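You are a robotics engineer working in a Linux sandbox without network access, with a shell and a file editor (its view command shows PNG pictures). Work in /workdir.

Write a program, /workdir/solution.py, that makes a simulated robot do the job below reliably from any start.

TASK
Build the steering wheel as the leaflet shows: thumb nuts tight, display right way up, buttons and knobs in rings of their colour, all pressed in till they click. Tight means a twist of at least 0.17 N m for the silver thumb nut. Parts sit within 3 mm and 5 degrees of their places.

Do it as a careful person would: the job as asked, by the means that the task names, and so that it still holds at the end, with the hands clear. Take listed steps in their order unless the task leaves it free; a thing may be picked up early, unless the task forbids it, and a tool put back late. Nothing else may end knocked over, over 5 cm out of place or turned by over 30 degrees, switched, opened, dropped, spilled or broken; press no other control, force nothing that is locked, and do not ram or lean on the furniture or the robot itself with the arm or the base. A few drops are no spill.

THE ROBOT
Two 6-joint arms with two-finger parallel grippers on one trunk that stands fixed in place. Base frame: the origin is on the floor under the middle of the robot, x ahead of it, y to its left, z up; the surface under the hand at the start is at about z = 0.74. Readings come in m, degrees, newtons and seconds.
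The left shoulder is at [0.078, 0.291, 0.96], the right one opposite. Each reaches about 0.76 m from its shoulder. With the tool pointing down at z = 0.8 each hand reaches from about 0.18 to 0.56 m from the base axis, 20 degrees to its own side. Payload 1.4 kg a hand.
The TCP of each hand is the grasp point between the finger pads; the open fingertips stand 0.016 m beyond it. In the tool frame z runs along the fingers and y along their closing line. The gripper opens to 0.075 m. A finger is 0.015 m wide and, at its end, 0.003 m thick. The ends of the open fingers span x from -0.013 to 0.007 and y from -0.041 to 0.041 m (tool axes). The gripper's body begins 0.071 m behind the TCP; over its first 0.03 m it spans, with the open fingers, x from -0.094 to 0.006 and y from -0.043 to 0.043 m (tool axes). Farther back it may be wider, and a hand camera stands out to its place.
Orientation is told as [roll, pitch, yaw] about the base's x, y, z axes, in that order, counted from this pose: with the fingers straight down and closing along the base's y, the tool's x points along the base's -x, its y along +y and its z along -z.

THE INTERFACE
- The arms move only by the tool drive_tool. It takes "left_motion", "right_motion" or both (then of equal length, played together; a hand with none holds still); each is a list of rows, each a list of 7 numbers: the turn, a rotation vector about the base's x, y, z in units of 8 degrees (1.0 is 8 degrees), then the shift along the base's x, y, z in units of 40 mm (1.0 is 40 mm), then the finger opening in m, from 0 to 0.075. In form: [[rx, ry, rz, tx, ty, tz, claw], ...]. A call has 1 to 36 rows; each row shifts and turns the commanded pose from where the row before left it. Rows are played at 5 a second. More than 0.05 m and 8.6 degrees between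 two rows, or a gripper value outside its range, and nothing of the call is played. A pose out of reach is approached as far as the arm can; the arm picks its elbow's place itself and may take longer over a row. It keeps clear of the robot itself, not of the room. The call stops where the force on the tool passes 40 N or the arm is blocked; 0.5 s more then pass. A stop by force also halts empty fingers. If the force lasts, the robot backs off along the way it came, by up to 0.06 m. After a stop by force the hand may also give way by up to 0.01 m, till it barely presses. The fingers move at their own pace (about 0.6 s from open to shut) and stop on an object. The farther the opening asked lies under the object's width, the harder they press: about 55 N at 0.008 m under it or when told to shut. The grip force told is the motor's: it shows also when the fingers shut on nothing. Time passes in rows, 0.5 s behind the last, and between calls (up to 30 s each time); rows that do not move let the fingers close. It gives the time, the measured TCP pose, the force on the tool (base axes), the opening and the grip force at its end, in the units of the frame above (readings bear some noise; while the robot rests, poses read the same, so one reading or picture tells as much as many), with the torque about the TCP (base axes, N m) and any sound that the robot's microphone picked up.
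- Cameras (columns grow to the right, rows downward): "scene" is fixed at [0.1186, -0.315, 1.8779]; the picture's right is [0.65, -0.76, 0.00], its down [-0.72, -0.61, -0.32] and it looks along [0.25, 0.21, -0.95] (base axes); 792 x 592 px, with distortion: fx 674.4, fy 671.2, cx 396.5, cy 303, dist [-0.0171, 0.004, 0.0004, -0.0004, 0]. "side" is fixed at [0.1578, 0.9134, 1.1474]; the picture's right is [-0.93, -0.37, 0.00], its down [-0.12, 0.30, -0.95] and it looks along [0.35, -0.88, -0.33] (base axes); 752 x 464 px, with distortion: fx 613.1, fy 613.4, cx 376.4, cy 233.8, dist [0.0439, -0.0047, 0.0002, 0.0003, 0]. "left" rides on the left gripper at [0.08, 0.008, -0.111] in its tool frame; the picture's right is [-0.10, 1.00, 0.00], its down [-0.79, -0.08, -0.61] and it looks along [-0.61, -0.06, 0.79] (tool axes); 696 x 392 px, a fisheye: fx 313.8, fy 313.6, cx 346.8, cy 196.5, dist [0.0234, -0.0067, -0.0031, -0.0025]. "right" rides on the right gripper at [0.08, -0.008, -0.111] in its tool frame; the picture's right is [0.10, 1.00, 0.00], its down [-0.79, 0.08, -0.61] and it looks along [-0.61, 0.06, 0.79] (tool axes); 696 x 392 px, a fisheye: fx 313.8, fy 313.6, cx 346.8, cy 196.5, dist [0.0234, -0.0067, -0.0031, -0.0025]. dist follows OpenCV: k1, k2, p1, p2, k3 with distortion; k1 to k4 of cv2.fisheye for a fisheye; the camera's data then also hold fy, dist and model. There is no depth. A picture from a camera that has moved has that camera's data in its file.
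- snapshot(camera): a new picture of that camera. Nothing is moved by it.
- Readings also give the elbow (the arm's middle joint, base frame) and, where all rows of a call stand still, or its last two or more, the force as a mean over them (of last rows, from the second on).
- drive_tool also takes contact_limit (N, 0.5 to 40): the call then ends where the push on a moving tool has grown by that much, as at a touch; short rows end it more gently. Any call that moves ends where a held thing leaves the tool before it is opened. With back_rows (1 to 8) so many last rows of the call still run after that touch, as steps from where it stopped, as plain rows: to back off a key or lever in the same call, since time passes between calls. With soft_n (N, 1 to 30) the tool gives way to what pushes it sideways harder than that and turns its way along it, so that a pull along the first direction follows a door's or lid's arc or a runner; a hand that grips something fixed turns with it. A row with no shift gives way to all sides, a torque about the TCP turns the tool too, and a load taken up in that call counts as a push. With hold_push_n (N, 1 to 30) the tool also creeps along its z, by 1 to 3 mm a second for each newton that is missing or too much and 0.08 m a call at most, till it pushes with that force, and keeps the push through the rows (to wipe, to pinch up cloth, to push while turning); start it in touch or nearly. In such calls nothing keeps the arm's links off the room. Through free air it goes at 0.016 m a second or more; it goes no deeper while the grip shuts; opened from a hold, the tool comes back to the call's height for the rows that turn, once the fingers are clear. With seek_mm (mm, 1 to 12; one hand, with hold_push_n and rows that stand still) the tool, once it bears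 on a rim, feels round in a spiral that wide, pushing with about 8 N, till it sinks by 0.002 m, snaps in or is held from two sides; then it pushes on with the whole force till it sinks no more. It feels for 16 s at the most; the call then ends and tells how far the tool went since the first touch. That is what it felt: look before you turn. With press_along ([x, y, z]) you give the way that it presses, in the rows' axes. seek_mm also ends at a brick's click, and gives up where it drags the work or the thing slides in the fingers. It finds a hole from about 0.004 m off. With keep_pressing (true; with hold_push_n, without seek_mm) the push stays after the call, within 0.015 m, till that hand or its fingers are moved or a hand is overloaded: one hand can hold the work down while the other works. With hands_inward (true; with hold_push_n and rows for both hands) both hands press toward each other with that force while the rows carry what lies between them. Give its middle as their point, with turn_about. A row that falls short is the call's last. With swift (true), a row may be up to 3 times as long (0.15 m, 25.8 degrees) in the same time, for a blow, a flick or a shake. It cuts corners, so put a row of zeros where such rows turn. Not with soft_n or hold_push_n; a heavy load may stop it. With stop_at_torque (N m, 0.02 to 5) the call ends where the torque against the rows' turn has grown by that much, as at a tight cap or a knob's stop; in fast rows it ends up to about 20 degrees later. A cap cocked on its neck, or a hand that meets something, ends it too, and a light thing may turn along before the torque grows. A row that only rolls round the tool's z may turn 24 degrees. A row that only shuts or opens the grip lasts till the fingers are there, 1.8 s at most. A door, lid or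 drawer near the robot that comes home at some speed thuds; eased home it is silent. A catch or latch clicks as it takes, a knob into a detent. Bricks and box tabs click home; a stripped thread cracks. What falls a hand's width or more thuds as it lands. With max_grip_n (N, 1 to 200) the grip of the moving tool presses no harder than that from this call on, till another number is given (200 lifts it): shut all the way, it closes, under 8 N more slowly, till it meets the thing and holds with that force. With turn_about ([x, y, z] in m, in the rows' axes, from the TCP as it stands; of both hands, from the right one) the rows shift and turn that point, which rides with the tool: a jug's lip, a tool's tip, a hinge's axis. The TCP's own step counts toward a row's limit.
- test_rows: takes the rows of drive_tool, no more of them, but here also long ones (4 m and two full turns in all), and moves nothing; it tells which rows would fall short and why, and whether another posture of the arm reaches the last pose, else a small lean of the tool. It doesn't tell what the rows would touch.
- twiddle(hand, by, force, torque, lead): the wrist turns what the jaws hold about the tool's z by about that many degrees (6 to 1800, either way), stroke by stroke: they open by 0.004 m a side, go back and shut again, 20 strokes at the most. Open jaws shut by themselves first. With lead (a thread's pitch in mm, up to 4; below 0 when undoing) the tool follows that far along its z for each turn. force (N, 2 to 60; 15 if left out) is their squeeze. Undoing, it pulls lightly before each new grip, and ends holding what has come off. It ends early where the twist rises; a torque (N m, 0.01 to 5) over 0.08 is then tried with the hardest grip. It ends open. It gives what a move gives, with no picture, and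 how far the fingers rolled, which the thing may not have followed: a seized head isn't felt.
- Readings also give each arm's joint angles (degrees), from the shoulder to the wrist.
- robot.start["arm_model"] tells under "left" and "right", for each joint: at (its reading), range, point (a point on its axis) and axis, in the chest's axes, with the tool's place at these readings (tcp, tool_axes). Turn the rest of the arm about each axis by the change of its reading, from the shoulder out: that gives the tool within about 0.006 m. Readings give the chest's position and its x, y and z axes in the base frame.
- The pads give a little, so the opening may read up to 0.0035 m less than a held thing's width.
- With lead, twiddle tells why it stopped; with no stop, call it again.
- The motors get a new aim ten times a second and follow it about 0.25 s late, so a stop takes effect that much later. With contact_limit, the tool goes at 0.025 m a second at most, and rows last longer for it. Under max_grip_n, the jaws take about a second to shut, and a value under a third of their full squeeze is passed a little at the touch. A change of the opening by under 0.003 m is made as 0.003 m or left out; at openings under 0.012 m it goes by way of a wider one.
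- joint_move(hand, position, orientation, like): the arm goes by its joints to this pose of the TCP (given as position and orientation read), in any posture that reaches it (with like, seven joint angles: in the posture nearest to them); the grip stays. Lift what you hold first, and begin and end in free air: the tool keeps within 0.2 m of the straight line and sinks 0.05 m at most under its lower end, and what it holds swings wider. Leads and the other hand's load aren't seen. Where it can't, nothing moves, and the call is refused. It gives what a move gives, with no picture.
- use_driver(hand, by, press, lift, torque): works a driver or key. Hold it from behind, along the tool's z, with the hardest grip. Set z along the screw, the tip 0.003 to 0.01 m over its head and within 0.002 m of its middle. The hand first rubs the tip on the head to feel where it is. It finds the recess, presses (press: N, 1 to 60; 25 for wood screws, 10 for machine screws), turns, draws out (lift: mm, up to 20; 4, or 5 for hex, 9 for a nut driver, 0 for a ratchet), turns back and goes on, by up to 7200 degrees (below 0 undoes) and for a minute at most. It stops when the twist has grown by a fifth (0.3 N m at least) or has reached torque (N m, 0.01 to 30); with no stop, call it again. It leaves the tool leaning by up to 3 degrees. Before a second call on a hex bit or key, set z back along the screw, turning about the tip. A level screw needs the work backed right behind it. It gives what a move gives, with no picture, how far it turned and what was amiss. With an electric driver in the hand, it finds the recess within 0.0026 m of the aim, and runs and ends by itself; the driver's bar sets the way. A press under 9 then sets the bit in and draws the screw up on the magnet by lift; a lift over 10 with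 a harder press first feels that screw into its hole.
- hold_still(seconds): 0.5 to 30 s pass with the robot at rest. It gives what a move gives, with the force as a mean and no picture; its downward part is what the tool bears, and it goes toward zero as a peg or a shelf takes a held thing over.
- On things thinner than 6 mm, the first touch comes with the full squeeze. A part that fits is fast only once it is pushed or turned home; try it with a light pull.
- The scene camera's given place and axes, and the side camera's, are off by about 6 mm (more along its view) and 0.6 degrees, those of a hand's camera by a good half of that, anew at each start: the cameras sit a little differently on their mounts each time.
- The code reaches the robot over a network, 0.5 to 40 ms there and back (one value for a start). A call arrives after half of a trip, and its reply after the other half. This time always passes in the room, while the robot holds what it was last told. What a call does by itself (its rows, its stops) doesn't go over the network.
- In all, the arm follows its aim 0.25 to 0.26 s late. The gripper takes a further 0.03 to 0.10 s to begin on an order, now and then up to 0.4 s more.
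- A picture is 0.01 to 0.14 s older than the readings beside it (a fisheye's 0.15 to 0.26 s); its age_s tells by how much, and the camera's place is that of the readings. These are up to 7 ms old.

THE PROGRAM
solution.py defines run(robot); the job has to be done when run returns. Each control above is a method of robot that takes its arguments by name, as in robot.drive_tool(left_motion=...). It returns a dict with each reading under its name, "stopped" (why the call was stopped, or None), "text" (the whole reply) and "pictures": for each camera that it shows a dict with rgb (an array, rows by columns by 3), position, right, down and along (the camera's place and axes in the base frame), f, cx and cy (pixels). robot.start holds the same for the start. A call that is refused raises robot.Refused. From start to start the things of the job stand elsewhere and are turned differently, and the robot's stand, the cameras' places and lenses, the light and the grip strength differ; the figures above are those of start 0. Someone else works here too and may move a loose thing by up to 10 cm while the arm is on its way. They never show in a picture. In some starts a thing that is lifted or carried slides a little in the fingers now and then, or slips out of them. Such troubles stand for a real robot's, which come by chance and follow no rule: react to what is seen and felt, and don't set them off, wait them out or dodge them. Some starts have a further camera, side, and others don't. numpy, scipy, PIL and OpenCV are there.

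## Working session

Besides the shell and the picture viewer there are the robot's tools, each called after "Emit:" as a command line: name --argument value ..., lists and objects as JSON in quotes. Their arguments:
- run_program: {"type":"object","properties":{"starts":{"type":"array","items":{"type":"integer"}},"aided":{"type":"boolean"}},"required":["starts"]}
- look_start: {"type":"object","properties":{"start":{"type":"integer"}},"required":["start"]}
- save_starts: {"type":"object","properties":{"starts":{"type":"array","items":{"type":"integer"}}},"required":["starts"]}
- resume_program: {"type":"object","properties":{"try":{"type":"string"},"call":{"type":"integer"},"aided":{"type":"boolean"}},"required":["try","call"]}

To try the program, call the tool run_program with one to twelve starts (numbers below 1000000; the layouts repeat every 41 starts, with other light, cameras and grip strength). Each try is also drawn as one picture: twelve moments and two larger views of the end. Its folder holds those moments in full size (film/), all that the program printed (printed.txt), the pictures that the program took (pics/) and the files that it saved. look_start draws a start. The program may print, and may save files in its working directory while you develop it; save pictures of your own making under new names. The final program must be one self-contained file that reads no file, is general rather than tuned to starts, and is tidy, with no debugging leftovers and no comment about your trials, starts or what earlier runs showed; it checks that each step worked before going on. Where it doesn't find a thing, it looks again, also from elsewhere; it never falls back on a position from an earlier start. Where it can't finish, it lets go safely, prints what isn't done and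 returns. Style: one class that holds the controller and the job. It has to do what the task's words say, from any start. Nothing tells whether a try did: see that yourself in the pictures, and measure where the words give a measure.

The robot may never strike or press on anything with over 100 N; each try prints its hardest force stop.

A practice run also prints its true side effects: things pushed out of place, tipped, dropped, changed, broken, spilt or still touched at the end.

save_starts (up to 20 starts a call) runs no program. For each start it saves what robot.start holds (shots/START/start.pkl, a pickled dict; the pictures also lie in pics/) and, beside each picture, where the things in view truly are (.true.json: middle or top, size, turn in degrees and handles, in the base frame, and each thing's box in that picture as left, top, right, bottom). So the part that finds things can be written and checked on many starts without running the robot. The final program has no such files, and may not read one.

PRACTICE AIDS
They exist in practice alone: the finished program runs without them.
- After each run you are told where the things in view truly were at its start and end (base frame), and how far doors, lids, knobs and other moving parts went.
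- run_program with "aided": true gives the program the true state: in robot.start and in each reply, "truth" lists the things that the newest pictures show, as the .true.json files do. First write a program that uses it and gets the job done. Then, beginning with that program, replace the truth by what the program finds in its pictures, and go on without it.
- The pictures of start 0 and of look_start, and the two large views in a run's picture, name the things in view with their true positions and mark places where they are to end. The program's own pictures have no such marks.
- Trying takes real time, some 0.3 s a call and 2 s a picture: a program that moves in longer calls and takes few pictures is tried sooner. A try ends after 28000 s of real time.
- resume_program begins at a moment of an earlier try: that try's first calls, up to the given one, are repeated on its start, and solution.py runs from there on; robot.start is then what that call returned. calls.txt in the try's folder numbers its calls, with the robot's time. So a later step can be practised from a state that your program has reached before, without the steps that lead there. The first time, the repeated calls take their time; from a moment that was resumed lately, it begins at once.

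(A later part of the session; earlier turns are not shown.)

Emit:
run_program --starts '[82,83,84,85,86,87,88,89,90,91,92,93]' --aided true

```text
start 82: the program ran to its end; ended at 1917 s after 965 calls; force stops 0; side effects: none; picture: runs/035_start82/film.png
truly, at the start (base frame, m): shift paddle bar middle [0.327, 0.292, 0.764], turned -74.0 degrees; wheel spacer middle [0.337, -0.379, 0.747], turned -5.0 degrees; steering wheel plate middle [0.522, 0.268, 0.764], turned -104.0 degrees; clamp plate middle [0.229, -0.356, 0.744], turned -53.0 degrees; silver thumb nut middle [0.353, 0.045, 0.746], turned 146.0 degrees; silver thumb nut middle [0.361, -0.024, 0.746], turned -61.0 degrees; silver thumb nut middle [0.375, -0.159, 0.746], turned -78.0 degrees; red push button middle [0.213, -0.041, 0.749], turned 163.0 degrees; yellow push button middle [0.338, 0.093, 0.749], turned -95.0 degrees; white push button middle [0.343, -0.082, 0.749], turned -3.0 degrees; green push button middle [0.252, -0.003, 0.749], turned 5.0 degrees; orange push button middle [0.35, -0.272, 0.749], turned 16.0 degrees; blue push button middle [0.288, -0.021, 0.758], turned -90.0 degrees; purple rotary knob middle [0.46, -0.385, 0.755], turned -90.0 degrees; gold rotary knob middle [0.536, -0.503, 0.751], turned -2.0 degrees; dash display middle [0.527, -0.415, 0.756], turned -90.0 degrees
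truly, at the end (base frame, m): shift paddle bar middle [0.487, -0.046, 0.782], turned -89.0 degrees; wheel spacer middle [0.48, -0.045, 0.791], turned -90.0 degrees; steering wheel plate middle [0.498, -0.046, 0.8], turned -90.0 degrees; clamp plate middle [0.479, -0.045, 0.806], turned -90.0 degrees; silver thumb nut middle [0.497, -0.018, 0.816], turned 122.0 degrees; silver thumb nut middle [0.461, -0.045, 0.816], turned -108.0 degrees; silver thumb nut middle [0.497, -0.072, 0.816], turned -88.0 degrees; red push button middle [0.549, 0.052, 0.803], turned 149.0 degrees; yellow push button middle [0.559, 0.019, 0.803], turned 118.0 degrees; white push button middle [0.523, 0.016, 0.803], turned -176.0 degrees; green push button middle [0.549, -0.144, 0.803], turned -159.0 degrees; orange push button middle [0.559, -0.111, 0.803], turned -131.0 degrees; blue push button middle [0.523, -0.108, 0.803], turned -108.0 degrees; purple rotary knob middle [0.451, 0.008, 0.805], turned -37.0 degrees; gold rotary knob middle [0.451, -0.1, 0.805], turned 51.0 degrees; dash display middle [0.549, -0.046, 0.806], turned -90.0 degrees
The steering wheel is built.

start 83: the program ran to its end; ended at 2368 s after 1250 calls; force stops 2, the hardest at 42 N; side effects: none; picture: runs/035_start83/film.png
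truly, at the start (base frame, m): shift paddle bar middle [0.543, -0.164, 0.764], turned -120.0 degrees; wheel spacer middle [0.187, -0.449, 0.747], turned -52.0 degrees; steering wheel plate middle [0.681, -0.26, 0.764], turned -137.0 degrees; clamp plate middle [0.116, -0.534, 0.744], turned -86.0 degrees; silver thumb nut middle [0.372, -0.331, 0.746], turned -78.0 degrees; silver thumb nut middle [0.308, -0.381, 0.746], turned 69.0 degrees; silver thumb nut middle [0.277, -0.416, 0.746], turned 120.0 degrees; red push button middle [0.296, -0.323, 0.758], turned -135.0 degrees; yellow push button middle [0.428, -0.142, 0.749], turned 23.0 degrees; white push button middle [0.262, -0.357, 0.758], turned -135.0 degrees; green push button middle [0.347, -0.197, 0.749], turned -151.0 degrees; orange push button middle [0.19, -0.365, 0.749], turned 157.0 degrees; blue push button middle [0.255, -0.275, 0.749], turned -105.0 degrees; purple rotary knob middle [0.208, -0.632, 0.755], turned -124.0 degrees; gold rotary knob middle [0.05, -0.751, 0.751], turned -102.0 degrees; dash display middle [0.246, -0.695, 0.756], turned -124.0 degrees
truly, at the end (base frame, m): shift paddle bar middle [0.454, -0.446, 0.782], turned -135.0 degrees; wheel spacer middle [0.448, -0.441, 0.791], turned -135.0 degrees; steering wheel plate middle [0.462, -0.454, 0.8], turned -135.0 degrees; clamp plate middle [0.449, -0.441, 0.806], turned -136.0 degrees; silver thumb nut middle [0.436, -0.429, 0.816], turned -105.0 degrees; silver thumb nut middle [0.48, -0.435, 0.816], turned 55.0 degrees; silver thumb nut middle [0.442, -0.473, 0.816], turned 95.0 degrees; red push button middle [0.568, -0.422, 0.803], turned 120.0 degrees; yellow push button middle [0.551, -0.452, 0.803], turned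 168.0 degrees; white push button middle [0.524, -0.429, 0.803], turned 84.0 degrees; green push button middle [0.428, -0.56, 0.803], turned 164.0 degrees; orange push button middle [0.459, -0.543, 0.803], turned -174.0 degrees; blue push button middle [0.436, -0.516, 0.803], turned -180.0 degrees; purple rotary knob middle [0.467, -0.383, 0.805], turned -70.0 degrees; gold rotary knob middle [0.391, -0.459, 0.805], turned -98.0 degrees; dash display middle [0.498, -0.491, 0.806], turned -136.0 degrees
Trouble: the white button does not go in.
Trouble: something is in the way under the white button.
Trouble: something is in the way under the white button.
Trouble: something is in the way under the white button.
Trouble: the white button did not click.
Trouble: the white button does not sit at its seat.
The steering wheel is built.

start 84: the program ran to its end; ended at 2965 s after 1431 calls; force stops 1, the hardest at 42 N; side effects: none; picture: runs/035_start84/film.png
truly, at the start (base frame, m): shift paddle bar middle [0.411, 0.355, 0.764], turned -103.0 degrees; wheel spacer middle [0.461, -0.336, 0.747], turned 77.0 degrees; steering wheel plate middle [0.583, 0.29, 0.764], turned -87.0 degrees; clamp plate middle [0.358, -0.271, 0.744], turned -119.0 degrees; silver thumb nut middle [0.489, 0.085, 0.746], turned -157.0 degrees; silver thumb nut middle [0.462, -0.108, 0.746], turned -86.0 degrees; silver thumb nut middle [0.486, 0.023, 0.746], turned 170.0 degrees; red push button middle [0.394, -0.05, 0.758], turned 137.0 degrees; yellow push button middle [0.356, 0.224, 0.749], turned 88.0 degrees; white push button middle [0.337, -0.102, 0.749], turned 132.0 degrees; green push button middle [0.317, 0.162, 0.749], turned -175.0 degrees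; orange push button middle [0.388, -0.175, 0.749], turned 63.0 degrees; blue push button middle [0.392, 0.048, 0.758], turned -89.0 degrees; purple rotary knob middle [0.586, -0.336, 0.755], turned -108.0 degrees; gold rotary knob middle [0.432, -0.437, 0.751], turned 143.0 degrees; dash display middle [0.64, -0.386, 0.756], turned -108.0 degrees
truly, at the end (base frame, m): shift paddle bar middle [0.587, 0.004, 0.782], turned -90.0 degrees; wheel spacer middle [0.579, 0.005, 0.791], turned -91.0 degrees; steering wheel plate middle [0.598, 0.004, 0.8], turned -90.0 degrees; clamp plate middle [0.579, 0.004, 0.806], turned -90.0 degrees; silver thumb nut middle [0.597, 0.032, 0.816], turned 169.0 degrees; silver thumb nut middle [0.597, -0.022, 0.816], turned -81.0 degrees; silver thumb nut middle [0.561, 0.005, 0.816], turned 142.0 degrees; red push button middle [0.649, 0.102, 0.803], turned 174.0 degrees; yellow push button middle [0.659, 0.069, 0.803], turned 115.0 degrees; white push button middle [0.623, 0.066, 0.803], turned -161.0 degrees; green push button middle [0.65, -0.094, 0.803], turned -176.0 degrees; orange push button middle [0.66, -0.061, 0.803], turned 163.0 degrees; blue push button middle [0.624, -0.058, 0.803], turned -110.0 degrees; purple rotary knob middle [0.551, 0.058, 0.805], turned -65.0 degrees; gold rotary knob middle [0.552, -0.05, 0.805], turned -172.0 degrees; dash display middle [0.649, 0.004, 0.806], turned -90.0 degrees
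Trouble: the thumb nut 2 is not tight.
Trouble: the green button slipped out of the fingers.
Trouble: the seat of the green button does not show.
The steering wheel is built.

start 85: the program ran to its end; ended at 1977 s after 1031 calls; force stops 0; side effects: none; picture: runs/035_start85/film.png
truly, at the start (base frame, m): shift paddle bar middle [0.292, 0.155, 0.764], turned -99.0 degrees; wheel spacer middle [0.587, -0.221, 0.747], turned -112.0 degrees; steering wheel plate middle [0.523, 0.098, 0.764], turned -104.0 degrees; clamp plate middle [0.297, -0.367, 0.744], turned -179.0 degrees; silver thumb nut middle [0.376, -0.041, 0.746], turned -34.0 degrees; silver thumb nut middle [0.383, -0.125, 0.746], turned -38.0 degrees; silver thumb nut middle [0.379, -0.22, 0.746], turned 73.0 degrees; red push button middle [0.329, -0.213, 0.749], turned -47.0 degrees; yellow push button middle [0.381, 0.086, 0.749], turned -117.0 degrees; white push button middle [0.353, -0.267, 0.749], turned -71.0 degrees; green push button middle [0.213, -0.211, 0.749], turned 53.0 degrees; orange push button middle [0.245, -0.283, 0.749], turned 1.0 degrees; blue push button middle [0.252, -0.147, 0.749], turned -67.0 degrees; purple rotary knob middle [0.416, -0.458, 0.755], turned -86.0 degrees; gold rotary knob middle [0.439, -0.616, 0.751], turned 74.0 degrees; dash display middle [0.63, -0.486, 0.752], turned 104.0 degrees
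truly, at the end (base frame, m): shift paddle bar middle [0.486, -0.145, 0.782], turned -90.0 degrees; wheel spacer middle [0.479, -0.145, 0.791], turned -90.0 degrees; steering wheel plate middle [0.497, -0.145, 0.8], turned -90.0 degrees; clamp plate middle [0.479, -0.145, 0.806], turned -90.0 degrees; silver thumb nut middle [0.497, -0.172, 0.816], turned -101.0 degrees; silver thumb nut middle [0.497, -0.118, 0.816], turned -57.0 degrees; silver thumb nut middle [0.461, -0.145, 0.816], turned 31.0 degrees; red push button middle [0.549, -0.047, 0.803], turned 140.0 degrees; yellow push button middle [0.559, -0.08, 0.803], turned 119.0 degrees; white push button middle [0.522, -0.083, 0.803], turned 165.0 degrees; green push button middle [0.548, -0.243, 0.803], turned -161.0 degrees; orange push button middle [0.558, -0.21, 0.803], turned -170.0 degrees; blue push button middle [0.522, -0.207, 0.803], turned -145.0 degrees; purple rotary knob middle [0.45, -0.091, 0.805], turned -34.0 degrees; gold rotary knob middle [0.45, -0.199, 0.805], turned 130.0 degrees; dash display middle [0.548, -0.145, 0.806], turned -90.0 degrees
Trouble: the thumb nut 1 is not tight.
The steering wheel is built.

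start 86: the program ran to its end; ended at 844 s after 393 calls; force stops 0; side effects: none; picture: runs/035_start86/film.png
truly, at the start (base frame, m): shift paddle bar middle [0.441, 0.242, 0.764], turned -88.0 degrees; wheel spacer middle [0.671, -0.007, 0.747], turned 119.0 degrees; steering wheel plate middle [0.601, 0.27, 0.764], turned -89.0 degrees; clamp plate middle [0.431, -0.319, 0.744], turned -54.0 degrees; silver thumb nut middle [0.443, 0.062, 0.746], turned 126.0 degrees; silver thumb nut middle [0.438, -0.108, 0.746], turned 178.0 degrees; silver thumb nut middle [0.488, -0.061, 0.746], turned 23.0 degrees; red push button middle [0.348, -0.071, 0.749], turned -128.0 degrees; yellow push button middle [0.353, 0.159, 0.749], turned 23.0 degrees; white push button middle [0.337, -0.115, 0.749], turned 84.0 degrees; green push button middle [0.333, 0.038, 0.749], turned 48.0 degrees; orange push button middle [0.329, -0.262, 0.749], turned -80.0 degrees; blue push button middle [0.318, -0.007, 0.749], turned 70.0 degrees; purple rotary knob middle [0.556, -0.386, 0.755], turned -91.0 degrees; gold rotary knob middle [0.498, -0.516, 0.751], turned -28.0 degrees; dash display middle [0.623, -0.417, 0.756], turned -91.0 degrees
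truly, at the end (base frame, m): shift paddle bar middle [0.587, -0.045, 0.782], turned -90.0 degrees; wheel spacer middle [0.381, 0.175, 0.767], turned -89.0 degrees; steering wheel plate middle [0.601, 0.27, 0.764], turned -89.0 degrees; clamp plate middle [0.431, -0.319, 0.744], turned -54.0 degrees; silver thumb nut middle [0.443, 0.062, 0.746], turned 126.0 degrees; silver thumb nut middle [0.438, -0.108, 0.746], turned 178.0 degrees; silver thumb nut middle [0.488, -0.061, 0.746], turned 23.0 degrees; red push button middle [0.348, -0.071, 0.749], turned -128.0 degrees; yellow push button middle [0.353, 0.159, 0.749], turned 23.0 degrees; white push button middle [0.337, -0.115, 0.749], turned 84.0 degrees; green push button middle [0.333, 0.038, 0.749], turned 48.0 degrees; orange push button middle [0.329, -0.262, 0.749], turned -80.0 degrees; blue push button middle [0.318, -0.007, 0.749], turned 70.0 degrees; purple rotary knob middle [0.556, -0.386, 0.755], turned -91.0 degrees; gold rotary knob middle [0.498, -0.516, 0.751], turned -28.0 degrees; dash display middle [0.623, -0.417, 0.756], turned -91.0 degrees
Trouble: the spacer slipped out of the fingers.
Trouble: the spacer does not show under the fingers.
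Trouble: the spacer is not where it was.
Trouble: the spacer is not where it was.
Trouble: the spacer does not show under the fingers.
Trouble: the spacer does not show under the fingers.
Trouble: the spacer does not show under the fingers.
Trouble: the spacer does not show under the fingers.
Trouble: the spacer is not where it was.
Trouble: the spacer is not where it was.
Trouble: the spacer could not be fitted.
Not done: spacer, wheel plate, clamp plate, thumb nut 1, thumb nut 2, thumb nut 3, white button, blue button, yellow button, orange button, red button, green button, purple knob, gold knob, display, left grip, right grip.

start 87: the program ran to its end; ended at 2133 s after 1091 calls; force stops 0; side effects: none; picture: runs/035_start87/film.png
truly, at the start (base frame, m): shift paddle bar middle [0.281, 0.183, 0.764], turned -112.0 degrees; wheel spacer middle [0.474, -0.6, 0.747], turned 71.0 degrees; steering wheel plate middle [0.511, 0.25, 0.764], turned -93.0 degrees; clamp plate middle [0.377, -0.356, 0.744], turned -61.0 degrees; silver thumb nut middle [0.366, 0.011, 0.746], turned 135.0 degrees; silver thumb nut middle [0.386, -0.092, 0.746], turned -132.0 degrees; silver thumb nut middle [0.344, -0.273, 0.746], turned 97.0 degrees; red push button middle [0.222, -0.129, 0.749], turned -85.0 degrees; yellow push button middle [0.288, 0.025, 0.758], turned -90.0 degrees; white push button middle [0.325, -0.191, 0.749], turned -58.0 degrees; green push button middle [0.235, -0.052, 0.749], turned 117.0 degrees; orange push button middle [0.389, -0.275, 0.749], turned -9.0 degrees; blue push button middle [0.327, -0.067, 0.749], turned 89.0 degrees; purple rotary knob middle [0.499, -0.417, 0.755], turned -76.0 degrees; gold rotary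 knob middle [0.372, -0.434, 0.751], turned 25.0 degrees; dash display middle [0.571, -0.431, 0.756], turned -76.0 degrees
truly, at the end (base frame, m): shift paddle bar middle [0.487, -0.095, 0.782], turned -89.0 degrees; wheel spacer middle [0.479, -0.095, 0.791], turned -90.0 degrees; steering wheel plate middle [0.498, -0.095, 0.8], turned -90.0 degrees; clamp plate middle [0.479, -0.095, 0.806], turned -90.0 degrees; silver thumb nut middle [0.497, -0.068, 0.816], turned 128.0 degrees; silver thumb nut middle [0.461, -0.095, 0.816], turned 169.0 degrees; silver thumb nut middle [0.497, -0.122, 0.816], turned 106.0 degrees; red push button middle [0.549, 0.004, 0.803], turned 144.0 degrees; yellow push button middle [0.559, -0.029, 0.803], turned -117.0 degrees; white push button middle [0.523, -0.033, 0.802], turned -113.0 degrees; green push button middle [0.549, -0.192, 0.803], turned 174.0 degrees; orange push button middle [0.559, -0.159, 0.803], turned -166.0 degrees; blue push button middle [0.523, -0.157, 0.803], turned -130.0 degrees; purple rotary knob middle [0.451, -0.041, 0.805], turned -29.0 degrees; gold rotary knob middle [0.451, -0.149, 0.805], turned 71.0 degrees; dash display middle [0.549, -0.094, 0.806], turned -90.0 degrees
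Trouble: the thumb nut 3 does not show under the fingers.
The steering wheel is built.

start 88: the program ran to its end; ended at 2304 s after 1128 calls; force stops 1, the hardest at 40 N; side effects: none; picture: runs/035_start88/film.png
truly, at the start (base frame, m): shift paddle bar middle [0.309, 0.341, 0.764], turned -61.0 degrees; wheel spacer middle [0.337, -0.269, 0.747], turned -162.0 degrees; steering wheel plate middle [0.532, 0.327, 0.764], turned -70.0 degrees; clamp plate middle [0.377, -0.398, 0.744], turned -2.0 degrees; silver thumb nut middle [0.375, 0.152, 0.746], turned 150.0 degrees; silver thumb nut middle [0.34, 0.011, 0.746], turned 93.0 degrees; silver thumb nut middle [0.345, -0.098, 0.746], turned -101.0 degrees; red push button middle [0.238, -0.004, 0.749], turned 94.0 degrees; yellow push button middle [0.241, 0.086, 0.749], turned 42.0 degrees; white push button middle [0.346, -0.049, 0.749], turned -151.0 degrees; green push button middle [0.319, 0.079, 0.749], turned 7.0 degrees; orange push button middle [0.324, -0.162, 0.749], turned -174.0 degrees; blue push button middle [0.22, 0.132, 0.749], turned 134.0 degrees; purple rotary knob middle [0.483, -0.311, 0.755], turned -84.0 degrees; gold rotary knob middle [0.446, -0.53, 0.751], turned 167.0 degrees; dash display middle [0.552, -0.335, 0.756], turned -84.0 degrees
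truly, at the end (base frame, m): shift paddle bar middle [0.487, 0.004, 0.782], turned -90.0 degrees; wheel spacer middle [0.479, 0.005, 0.791], turned -90.0 degrees; steering wheel plate middle [0.498, 0.004, 0.8], turned -90.0 degrees; clamp plate middle [0.48, 0.005, 0.806], turned -90.0 degrees; silver thumb nut middle [0.497, 0.032, 0.816], turned 142.0 degrees; silver thumb nut middle [0.461, 0.005, 0.816], turned 91.0 degrees; silver thumb nut middle [0.497, -0.022, 0.816], turned -103.0 degrees; red push button middle [0.55, 0.102, 0.803], turned 153.0 degrees; yellow push button middle [0.559, 0.069, 0.803], turned -178.0 degrees; white push button middle [0.523, 0.066, 0.802], turned -163.0 degrees; green push button middle [0.548, -0.094, 0.803], turned -132.0 degrees; orange push button middle [0.558, -0.061, 0.803], turned -116.0 degrees; blue push button middle [0.523, -0.058, 0.803], turned 158.0 degrees; purple rotary knob middle [0.451, 0.059, 0.805], turned -24.0 degrees; gold rotary knob middle [0.451, -0.049, 0.805], turned -127.0 degrees; dash display middle [0.549, 0.004, 0.806], turned -90.0 degrees
Trouble: the thumb nut 2 is not tight.
The steering wheel is built.

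start 89: the program ran to its end; ended at 2233 s after 1136 calls; force stops 0; side effects: none; picture: runs/035_start89/film.png
truly, at the start (base frame, m): shift paddle bar middle [0.372, 0.211, 0.764], turned -90.0 degrees; wheel spacer middle [0.317, -0.322, 0.747], turned 42.0 degrees; steering wheel plate middle [0.58, 0.234, 0.764], turned -81.0 degrees; clamp plate middle [0.411, -0.363, 0.744], turned -89.0 degrees; silver thumb nut middle [0.412, 0.012, 0.746], turned -80.0 degrees; silver thumb nut middle [0.436, -0.097, 0.746], turned -95.0 degrees; silver thumb nut middle [0.416, -0.19, 0.746], turned 42.0 degrees; red push button middle [0.292, -0.047, 0.749], turned -165.0 degrees; yellow push button middle [0.451, 0.104, 0.749], turned -163.0 degrees; white push button middle [0.284, -0.247, 0.749], turned -101.0 degrees; green push button middle [0.338, -0.023, 0.758], turned -90.0 degrees; orange push button middle [0.434, -0.27, 0.749], turned -156.0 degrees; blue push button middle [0.41, -0.139, 0.749], turned -74.0 degrees; purple rotary knob middle [0.506, -0.442, 0.755], turned -96.0 degrees; gold rotary knob middle [0.406, -0.473, 0.751], turned -170.0 degrees; dash display middle [0.57, -0.479, 0.756], turned -96.0 degrees
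truly, at the end (base frame, m): shift paddle bar middle [0.537, -0.096, 0.782], turned -90.0 degrees; wheel spacer middle [0.529, -0.095, 0.791], turned -90.0 degrees; steering wheel plate middle [0.548, -0.095, 0.8], turned -89.0 degrees; clamp plate middle [0.529, -0.095, 0.806], turned -90.0 degrees; silver thumb nut middle [0.511, -0.095, 0.816], turned -117.0 degrees; silver thumb nut middle [0.547, -0.068, 0.816], turned -72.0 degrees; silver thumb nut middle [0.547, -0.122, 0.816], turned 40.0 degrees; red push button middle [0.598, 0.003, 0.803], turned -174.0 degrees; yellow push button middle [0.608, -0.029, 0.803], turned 169.0 degrees; white push button middle [0.572, -0.033, 0.803], turned 164.0 degrees; green push button middle [0.6, -0.193, 0.803], turned -115.0 degrees; orange push button middle [0.61, -0.159, 0.803], turned -146.0 degrees; blue push button middle [0.574, -0.157, 0.803], turned -164.0 degrees; purple rotary knob middle [0.501, -0.041, 0.805], turned -37.0 degrees; gold rotary knob middle [0.502, -0.149, 0.805], turned -129.0 degrees; dash display middle [0.599, -0.095, 0.806], turned -89.0 degrees
Trouble: the clamp plate does not show under the fingers.
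Trouble: the fingers met something beside the white button.
Trouble: the seat of the orange button does not show.
The steering wheel is built.

start 90: the program ran to its end; ended at 2113 s after 1108 calls; force stops 0; side effects: none; picture: runs/035_start90/film.png
truly, at the start (base frame, m): shift paddle bar middle [0.222, 0.227, 0.764], turned -116.0 degrees; wheel spacer middle [0.303, -0.296, 0.747], turned 97.0 degrees; steering wheel plate middle [0.541, 0.141, 0.764], turned -90.0 degrees; clamp plate middle [0.614, -0.485, 0.744], turned -112.0 degrees; silver thumb nut middle [0.33, -0.044, 0.746], turned -40.0 degrees; silver thumb nut middle [0.334, -0.11, 0.746], turned -106.0 degrees; silver thumb nut middle [0.31, -0.186, 0.746], turned 64.0 degrees; red push button middle [0.245, -0.088, 0.758], turned -91.0 degrees; yellow push button middle [0.183, 0.076, 0.749], turned -27.0 degrees; white push button middle [0.187, -0.143, 0.749], turned -79.0 degrees; green push button middle [0.192, -0.004, 0.749], turned -31.0 degrees; orange push button middle [0.2, -0.345, 0.749], turned 72.0 degrees; blue push button middle [0.184, -0.078, 0.749], turned -26.0 degrees; purple rotary knob middle [0.41, -0.435, 0.755], turned -90.0 degrees; gold rotary knob middle [0.303, -0.504, 0.751], turned -133.0 degrees; dash display middle [0.477, -0.465, 0.756], turned -90.0 degrees
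truly, at the end (base frame, m): shift paddle bar middle [0.436, -0.095, 0.782], turned -90.0 degrees; wheel spacer middle [0.429, -0.096, 0.791], turned -90.0 degrees; steering wheel plate middle [0.448, -0.096, 0.8], turned -90.0 degrees; clamp plate middle [0.43, -0.095, 0.806], turned -90.0 degrees; silver thumb nut middle [0.447, -0.122, 0.816], turned -12.0 degrees; silver thumb nut middle [0.411, -0.095, 0.816], turned -116.0 degrees; silver thumb nut middle [0.447, -0.068, 0.816], turned 9.0 degrees; red push button middle [0.498, 0.003, 0.803], turned -46.0 degrees; yellow push button middle [0.508, -0.03, 0.803], turned 78.0 degrees; white push button middle [0.472, -0.033, 0.803], turned 153.0 degrees; green push button middle [0.499, -0.193, 0.803], turned 27.0 degrees; orange push button middle [0.509, -0.16, 0.803], turned -158.0 degrees; blue push button middle [0.473, -0.157, 0.803], turned 144.0 degrees; purple rotary knob middle [0.4, -0.042, 0.805], turned -35.0 degrees; gold rotary knob middle [0.401, -0.15, 0.805], turned -70.0 degrees; dash display middle [0.499, -0.095, 0.806], turned -90.0 degrees
Trouble: the thumb nut 2 is not tight.
Trouble: the fingers did not shut on the white button.
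The steering wheel is built.

start 91: the program ran to its end; ended at 2279 s after 1140 calls; force stops 0; side effects: none; picture: runs/035_start91/film.png
truly, at the start (base frame, m): shift paddle bar middle [0.339, 0.228, 0.764], turned -80.0 degrees; wheel spacer middle [0.326, -0.391, 0.747], turned 16.0 degrees; steering wheel plate middle [0.571, 0.166, 0.764], turned -90.0 degrees; clamp plate middle [0.322, -0.56, 0.744], turned 86.0 degrees; silver thumb nut middle [0.418, -0.014, 0.746], turned 105.0 degrees; silver thumb nut middle [0.432, -0.112, 0.746], turned -81.0 degrees; silver thumb nut middle [0.438, -0.064, 0.746], turned -43.0 degrees; red push button middle [0.338, -0.119, 0.758], turned -90.0 degrees; yellow push button middle [0.378, 0.09, 0.749], turned 145.0 degrees; white push button middle [0.407, -0.174, 0.749], turned 162.0 degrees; green push button middle [0.282, -0.006, 0.749], turned 72.0 degrees; orange push button middle [0.424, -0.288, 0.749], turned 53.0 degrees; blue push button middle [0.287, -0.13, 0.749], turned 101.0 degrees; purple rotary knob middle [0.508, -0.443, 0.755], turned -88.0 degrees; gold rotary knob middle [0.51, -0.503, 0.755], turned -88.0 degrees; dash display middle [0.754, -0.359, 0.752], turned -155.0 degrees
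truly, at the end (base frame, m): shift paddle bar middle [0.538, -0.095, 0.782], turned -90.0 degrees; wheel spacer middle [0.529, -0.095, 0.791], turned -90.0 degrees; steering wheel plate middle [0.547, -0.095, 0.8], turned -90.0 degrees; clamp plate middle [0.528, -0.095, 0.806], turned -90.0 degrees; silver thumb nut middle [0.511, -0.095, 0.816], turned 78.0 degrees; silver thumb nut middle [0.547, -0.122, 0.816], turned -75.0 degrees; silver thumb nut middle [0.547, -0.068, 0.816], turned -26.0 degrees; red push button middle [0.598, 0.002, 0.803], turned -60.0 degrees; yellow push button middle [0.608, -0.031, 0.803], turned 107.0 degrees; white push button middle [0.572, -0.033, 0.803], turned -165.0 degrees; green push button middle [0.598, -0.194, 0.803], turned 157.0 degrees; orange push button middle [0.608, -0.161, 0.803], turned -164.0 degrees; blue push button middle [0.572, -0.157, 0.803], turned -165.0 degrees; purple rotary knob middle [0.5, -0.041, 0.805], turned -36.0 degrees; gold rotary knob middle [0.5, -0.149, 0.805], turned -54.0 degrees; dash display middle [0.598, -0.096, 0.806], turned -90.0 degrees
Trouble: the purple knob slipped out of the fingers.
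The steering wheel is built.

start 92: the program ran to its end; ended at 2875 s after 1731 calls; force stops 0; side effects: none; picture: runs/035_start92/film.png
truly, at the start (base frame, m): shift paddle bar middle [0.329, 0.342, 0.764], turned -105.0 degrees; wheel spacer middle [0.3, -0.243, 0.747], turned 16.0 degrees; steering wheel plate middle [0.57, 0.303, 0.764], turned -66.0 degrees; clamp plate middle [0.402, -0.201, 0.744], turned -158.0 degrees; silver thumb nut middle [0.389, 0.038, 0.746], turned 140.0 degrees; silver thumb nut middle [0.435, -0.035, 0.746], turned -23.0 degrees; silver thumb nut middle [0.387, -0.036, 0.746], turned 3.0 degrees; red push button middle [0.282, -0.019, 0.749], turned 85.0 degrees; yellow push button middle [0.386, 0.183, 0.749], turned -45.0 degrees; white push button middle [0.302, -0.171, 0.749], turned 127.0 degrees; green push button middle [0.338, 0.077, 0.758], turned -90.0 degrees; orange push button middle [0.338, -0.115, 0.758], turned -90.0 degrees; blue push button middle [0.294, 0.064, 0.749], turned 80.0 degrees; purple rotary knob middle [0.513, -0.336, 0.755], turned -83.0 degrees; gold rotary knob middle [0.382, -0.47, 0.751], turned 75.0 degrees; dash display middle [0.583, -0.359, 0.756], turned -83.0 degrees
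truly, at the end (base frame, m): shift paddle bar middle [0.537, 0.004, 0.782], turned -90.0 degrees; wheel spacer middle [0.53, 0.005, 0.791], turned -90.0 degrees; steering wheel plate middle [0.548, 0.005, 0.8], turned -90.0 degrees; clamp plate middle [0.528, 0.005, 0.806], turned -90.0 degrees; silver thumb nut middle [0.547, -0.022, 0.816], turned 124.0 degrees; silver thumb nut middle [0.511, 0.005, 0.816], turned -32.0 degrees; silver thumb nut middle [0.547, 0.032, 0.816], turned 6.0 degrees; red push button middle [0.598, 0.103, 0.803], turned 146.0 degrees; yellow push button middle [0.608, 0.07, 0.803], turned 96.0 degrees; white push button middle [0.572, 0.067, 0.803], turned 161.0 degrees; green push button middle [0.324, 0.05, 0.767], turned -42.0 degrees; orange push button middle [0.609, -0.06, 0.803], turned -145.0 degrees; blue push button middle [0.573, -0.057, 0.803], turned -162.0 degrees; purple rotary knob middle [0.513, -0.336, 0.755], turned -83.0 degrees; gold rotary knob middle [0.382, -0.47, 0.751], turned 75.0 degrees; dash display middle [0.583, -0.359, 0.756], turned -83.0 degrees
Trouble: the clamp plate does not show under the fingers.
Trouble: the thumb nut 2 is not tight.
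Trouble: the seat of the green button does not show.
Trouble: the arm was stopped on its way.
Trouble: something is in the way under the green button.
Trouble: something is in the way under the green button.
Trouble: the green button is not where it was.
Trouble: the green button is not where it was.
Trouble: the green button is not where it was.
Trouble: the green button is not where it was.
Trouble: the green button is not where it was.
Trouble: the green button is not where it was.
Trouble: the green button is not where it was.
Trouble: the green button is not where it was.
Trouble: the green button is not where it was.
Trouble: the purple knob is not where it was.
Trouble: the gold knob is not where it was.
Trouble: the purple knob is not where it was.
Trouble: the gold knob is not where it was.
Trouble: the purple knob is not where it was.
Trouble: the gold knob is not where it was.
Trouble: the purple knob is not where it was.
Trouble: the gold knob is not where it was.
Trouble: the purple knob is not where it was.
Trouble: enough.
Not done: green button, purple knob, gold knob, display, left grip, right grip.

start 93: the program ran to its end; ended at 3343 s after 1521 calls; force stops 4, the hardest at 44 N; side effects: none; picture: runs/035_start93/film.png
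truly, at the start (base frame, m): shift paddle bar middle [0.385, 0.2, 0.764], turned -52.0 degrees; wheel spacer middle [0.388, -0.33, 0.747], turned -165.0 degrees; steering wheel plate middle [0.596, 0.211, 0.764], turned -79.0 degrees; clamp plate middle [0.38, -0.451, 0.744], turned -150.0 degrees; silver thumb nut middle [0.461, 0.0, 0.746], turned -75.0 degrees; silver thumb nut middle [0.44, -0.075, 0.746], turned -117.0 degrees; silver thumb nut middle [0.488, -0.146, 0.746], turned -52.0 degrees; red push button middle [0.426, -0.15, 0.749], turned 178.0 degrees; yellow push button middle [0.324, 0.06, 0.749], turned 113.0 degrees; white push button middle [0.376, -0.253, 0.749], turned -86.0 degrees; green push button middle [0.388, -0.023, 0.758], turned -90.0 degrees; orange push button middle [0.451, -0.209, 0.749], turned -121.0 degrees; blue push button middle [0.346, -0.038, 0.749], turned 111.0 degrees; purple rotary knob middle [0.488, -0.401, 0.755], turned -86.0 degrees; gold rotary knob middle [0.742, -0.501, 0.751], turned 78.0 degrees; dash display middle [0.661, -0.423, 0.752], turned -55.0 degrees
truly, at the end (base frame, m): 
Trouble: the thumb nut 1 is not tight.
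Trouble: the gold knob does not sit at its seat.
Trouble: the display does not sit at its seat.
Trouble: the display is not where it was.
Trouble: the display does not show under the fingers.
Trouble: the display does not show under the fingers.
Trouble: the display is not where it was.
Trouble: the display is not where it was.
Trouble: no hand reaches the display.
Trouble: the display does not show under the fingers.
Trouble: no hand reaches the display.
Trouble: no hand reaches the display.
GIVE UP display
The steering wheel is built.
```

```bash
cd /workdir && du -sh runs/* 2>/dev/null | sort -h | tail -30; ls; cp -r src src_035; wc -l src/*.py
```

```text
192K	runs/031_start19
192K	runs/031_start2
196K	runs/031_start18
204K	runs/031_start22
208K	runs/031_start15
208K	runs/031_start28
108M	runs/035_start86
160M	runs/035_start82
187M	runs/035_start88
191M	runs/034_start77
193M	runs/035_start87
196M	runs/035_start90
198M	runs/034_start78
203M	runs/035_start85
205M	runs/034_start64
207M	runs/034_start62
208M	runs/034_start70
208M	runs/034_start76
211M	runs/035_start89
213M	runs/035_start91
218M	runs/034_start63
240M	runs/034_start74
244M	runs/034_start72
247M	runs/035_start83
261M	runs/035_start84
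268M	runs/034_start66
273M	runs/034_start69
277M	runs/034_start75
314M	runs/035_start93
354M	runs/035_start92
build.py
dev
pics
runs
shots
solution.py
src
src_027
src_029
src_033
src_034
start0
v
    82 src/p1_geom.py
    87 src/p2_prims.py
   178 src/p3_vision.py
   175 src/p4_arm.py
   386 src/p5_parts.py
   215 src/p6_find.py
   449 src/p7_core.py
   316 src/p8_job.py
   473 src/p9_steps.py
  2361 total
```

```bash
cd /workdir && for s in 86 92 93 83; do echo "#### $s"; grep "====\|TROUBLE\|GIVE" runs/035_start$s/log.txt | cut -c1-170 | head -70; done
```

```text
#### 86
[3] ==== spacer aside t9
[48] ==== paddle bar  t123
[82] ==== spacer  t182
[108] ==== spacer  t224
[127] TROUBLE in drive the spacer slipped out of the fingers
[128] ==== spacer  t261
[181] TROUBLE in approach the spacer does not show under the fingers
[182] ==== spacer  t384
[190] TROUBLE in inspect the spacer is not where it was
[191] ==== spacer  t398
[234] TROUBLE in inspect the spacer is not where it was
[235] ==== spacer  t498
[284] TROUBLE in approach the spacer does not show under the fingers
[285] ==== spacer  t614
[302] TROUBLE in approach the spacer does not show under the fingers
[303] ==== spacer  t651
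[320] TROUBLE in approach the spacer does not show under the fingers
[321] ==== spacer  t686
[337] TROUBLE in approach the spacer does not show under the fingers
[338] ==== spacer  t717
[347] TROUBLE in inspect the spacer is not where it was
[348] ==== spacer  t737
[391] TROUBLE in inspect the spacer is not where it was
#### 92
[3] ==== left grip aside t7
[42] ==== paddle bar  t96
[78] ==== spacer  t154
[113] ==== spacer  t216
[147] ==== wheel plate  t268
[183] ==== clamp plate  t324
[193] TROUBLE in approach the clamp plate does not show under the fingers
[194] ==== clamp plate  t347
[228] ==== thumb nut 1  t394
[314] ==== thumb nut 2  t654
[397] TROUBLE in tighten the thumb nut 2 is not tight
[398] ==== thumb nut 3  t893
[483] ==== thumb nut 2  t1140
[515] ==== white button  t1211
[557] ==== blue button  t1294
[592] ==== yellow button  t1360
[614] ==== yellow button  t1404
[666] ==== orange button  t1485
[702] ==== red button  t1546
[735] ==== green button  t1605
[781] TROUBLE in insert the seat of the green button does not show
[782] TROUBLE in plan_load the green button is held askew
[783] TROUBLE in travel the arm was stopped on its way
[784] TROUBLE in plan_load the green button is held askew
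[790] TROUBLE in lay_down something is in the way under the green button
[791] TROUBLE in plan_load the green button is held askew
[797] TROUBLE in lay_down something is in the way under the green button
[801] ==== green button  t1729
[831] TROUBLE in inspect the green button is not where it was
[832] ==== green button  t1762
[842] TROUBLE in inspect the green button is not where it was
[843] ==== green button  t1776
[907] TROUBLE in inspect the green button is not where it was
[908] ==== green button  t1859
[973] TROUBLE in inspect the green button is not where it was
[974] ==== green button  t1942
[1039] TROUBLE in inspect the green button is not where it was
[1040] ==== green button  t2023
[1104] TROUBLE in inspect the green button is not where it was
[1105] ==== green button  t2089
[1169] TROUBLE in inspect the green button is not where it was
[1170] ==== green button  t2158
[1234] TROUBLE in inspect the green button is not where it was
[1235] ==== green button  t2216
[1299] TROUBLE in inspect the green button is not where it was
[1300] ==== purple knob  t2281
[1312] TROUBLE in inspect the purple knob is not where it was
[1313] ==== gold knob  t2294
[1325] TROUBLE in inspect the gold knob is not where it was
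[1326] ==== purple knob  t2307
[1340] TROUBLE in inspect the purple knob is not where it was
[1341] ==== gold knob  t2323
[1405] TROUBLE in inspect the gold knob is not where it was
[1406] ==== purple knob  t2399
[1468] TROUBLE in inspect the purple knob is not where it was
[1469] ==== gold knob  t2492
[1534] TROUBLE in inspect the gold knob is not where it was
[1535] ==== purple knob  t2590
[1600] TROUBLE in inspect the purple knob is not where it was
[1601] ==== gold knob  t2679
[1666] TROUBLE in inspect the gold knob is not where it was
[1667] ==== purple knob  t2770
[1729] TROUBLE in inspect the purple knob is not where it was
#### 93
[57] ==== left grip aside t125
[83] ==== paddle bar  t180
[117] ==== spacer  t234
[152] ==== wheel plate  t285
[185] ==== clamp plate  t342
[218] ==== thumb nut 1  t396
[313] TROUBLE in tighten the thumb nut 1 is not tight
[314] ==== thumb nut 2  t688
[412] ==== thumb nut 3  t996
[508] ==== thumb nut 1  t1257
[527] ==== white button  t1287
[549] ==== white button  t1333
[585] ==== blue button  t1408
[609] ==== blue button  t1464
[645] ==== yellow button  t1535
[668] ==== yellow button  t1580
[706] ==== orange button  t1642
[729] ==== orange button  t1698
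[763] ==== red button  t1757
[784] ==== red button  t1802
[807] ==== red button  t1851
[838] ==== green button  t1903
[879] ==== purple knob  t1971
[919] ==== gold knob  t2036
[991] TROUBLE in confirm the gold knob does not sit at its seat
[992] ==== gold knob  t2162
[1017] ==== gold knob  t2215
[1052] ==== display  t2284
[1079] ==== display  t2340
[1173] TROUBLE in confirm the display does not sit at its seat
[1174] ==== display  t2516
[1186] TROUBLE in inspect the display is not where it was
[1187] ==== display  t2540
[1247] TROUBLE in approach the display does not show under the fingers
[1248] ==== display  t2702
[1262] TROUBLE in approach the display does not show under the fingers
[1263] ==== display  t2742
[1272] TROUBLE in inspect the display is not where it was
[1273] ==== display  t2773
[1327] TROUBLE in inspect the display is not where it was
[1328] ==== display  t2931
[1382] TROUBLE in plan_drag no hand reaches the display
[1383] ==== display  t3094
[1398] TROUBLE in approach the display does not show under the fingers
[1399] ==== display  t3138
[1410] TROUBLE in plan_drag no hand reaches the display
[1411] ==== display  t3165
[1416] TROUBLE in plan_drag no hand reaches the display
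[1417] ==== left grip  t3177
[1457] ==== right grip  t3247
[1520] GIVE UP display
#### 83
[58] ==== right grip aside t131
[86] ==== paddle bar  t184
[118] ==== spacer  t237
[151] ==== wheel plate  t287
[204] ==== clamp plate  t369
[233] ==== thumb nut 1  t412
[314] ==== thumb nut 2  t604
[401] ==== thumb nut 3  t814
[480] ==== white button  t1000
[578] TROUBLE in insert the white button does not go in
[579] TROUBLE in plan_load the white button is held askew
[583] TROUBLE in lay_down something is in the way under the white button
[584] TROUBLE in plan_load the white button is held askew
[588] TROUBLE in lay_down something is in the way under the white button
[589] TROUBLE in plan_load the white button is held askew
[593] TROUBLE in lay_down something is in the way under the white button
[597] ==== blue button  t1261
[632] ==== yellow button  t1319
[656] ==== yellow button  t1368
[688] ==== orange button  t1428
[710] ==== orange button  t1474
[732] ==== orange button  t1515
[764] ==== red button  t1568
[800] ==== green button  t1628
[851] ==== white button  t1710
[933] TROUBLE in advance the white button did not click
[934] ==== white button  t1857
[962] TROUBLE in confirm the white button does not sit at its seat
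[963] ==== white button  t1894
[989] ==== white button  t1948
[1022] ==== purple knob  t2008
[1057] ==== gold knob  t2076
[1123] ==== display  t2189
[1157] ==== left grip  t2244
[1190] ==== right grip  t2295
```

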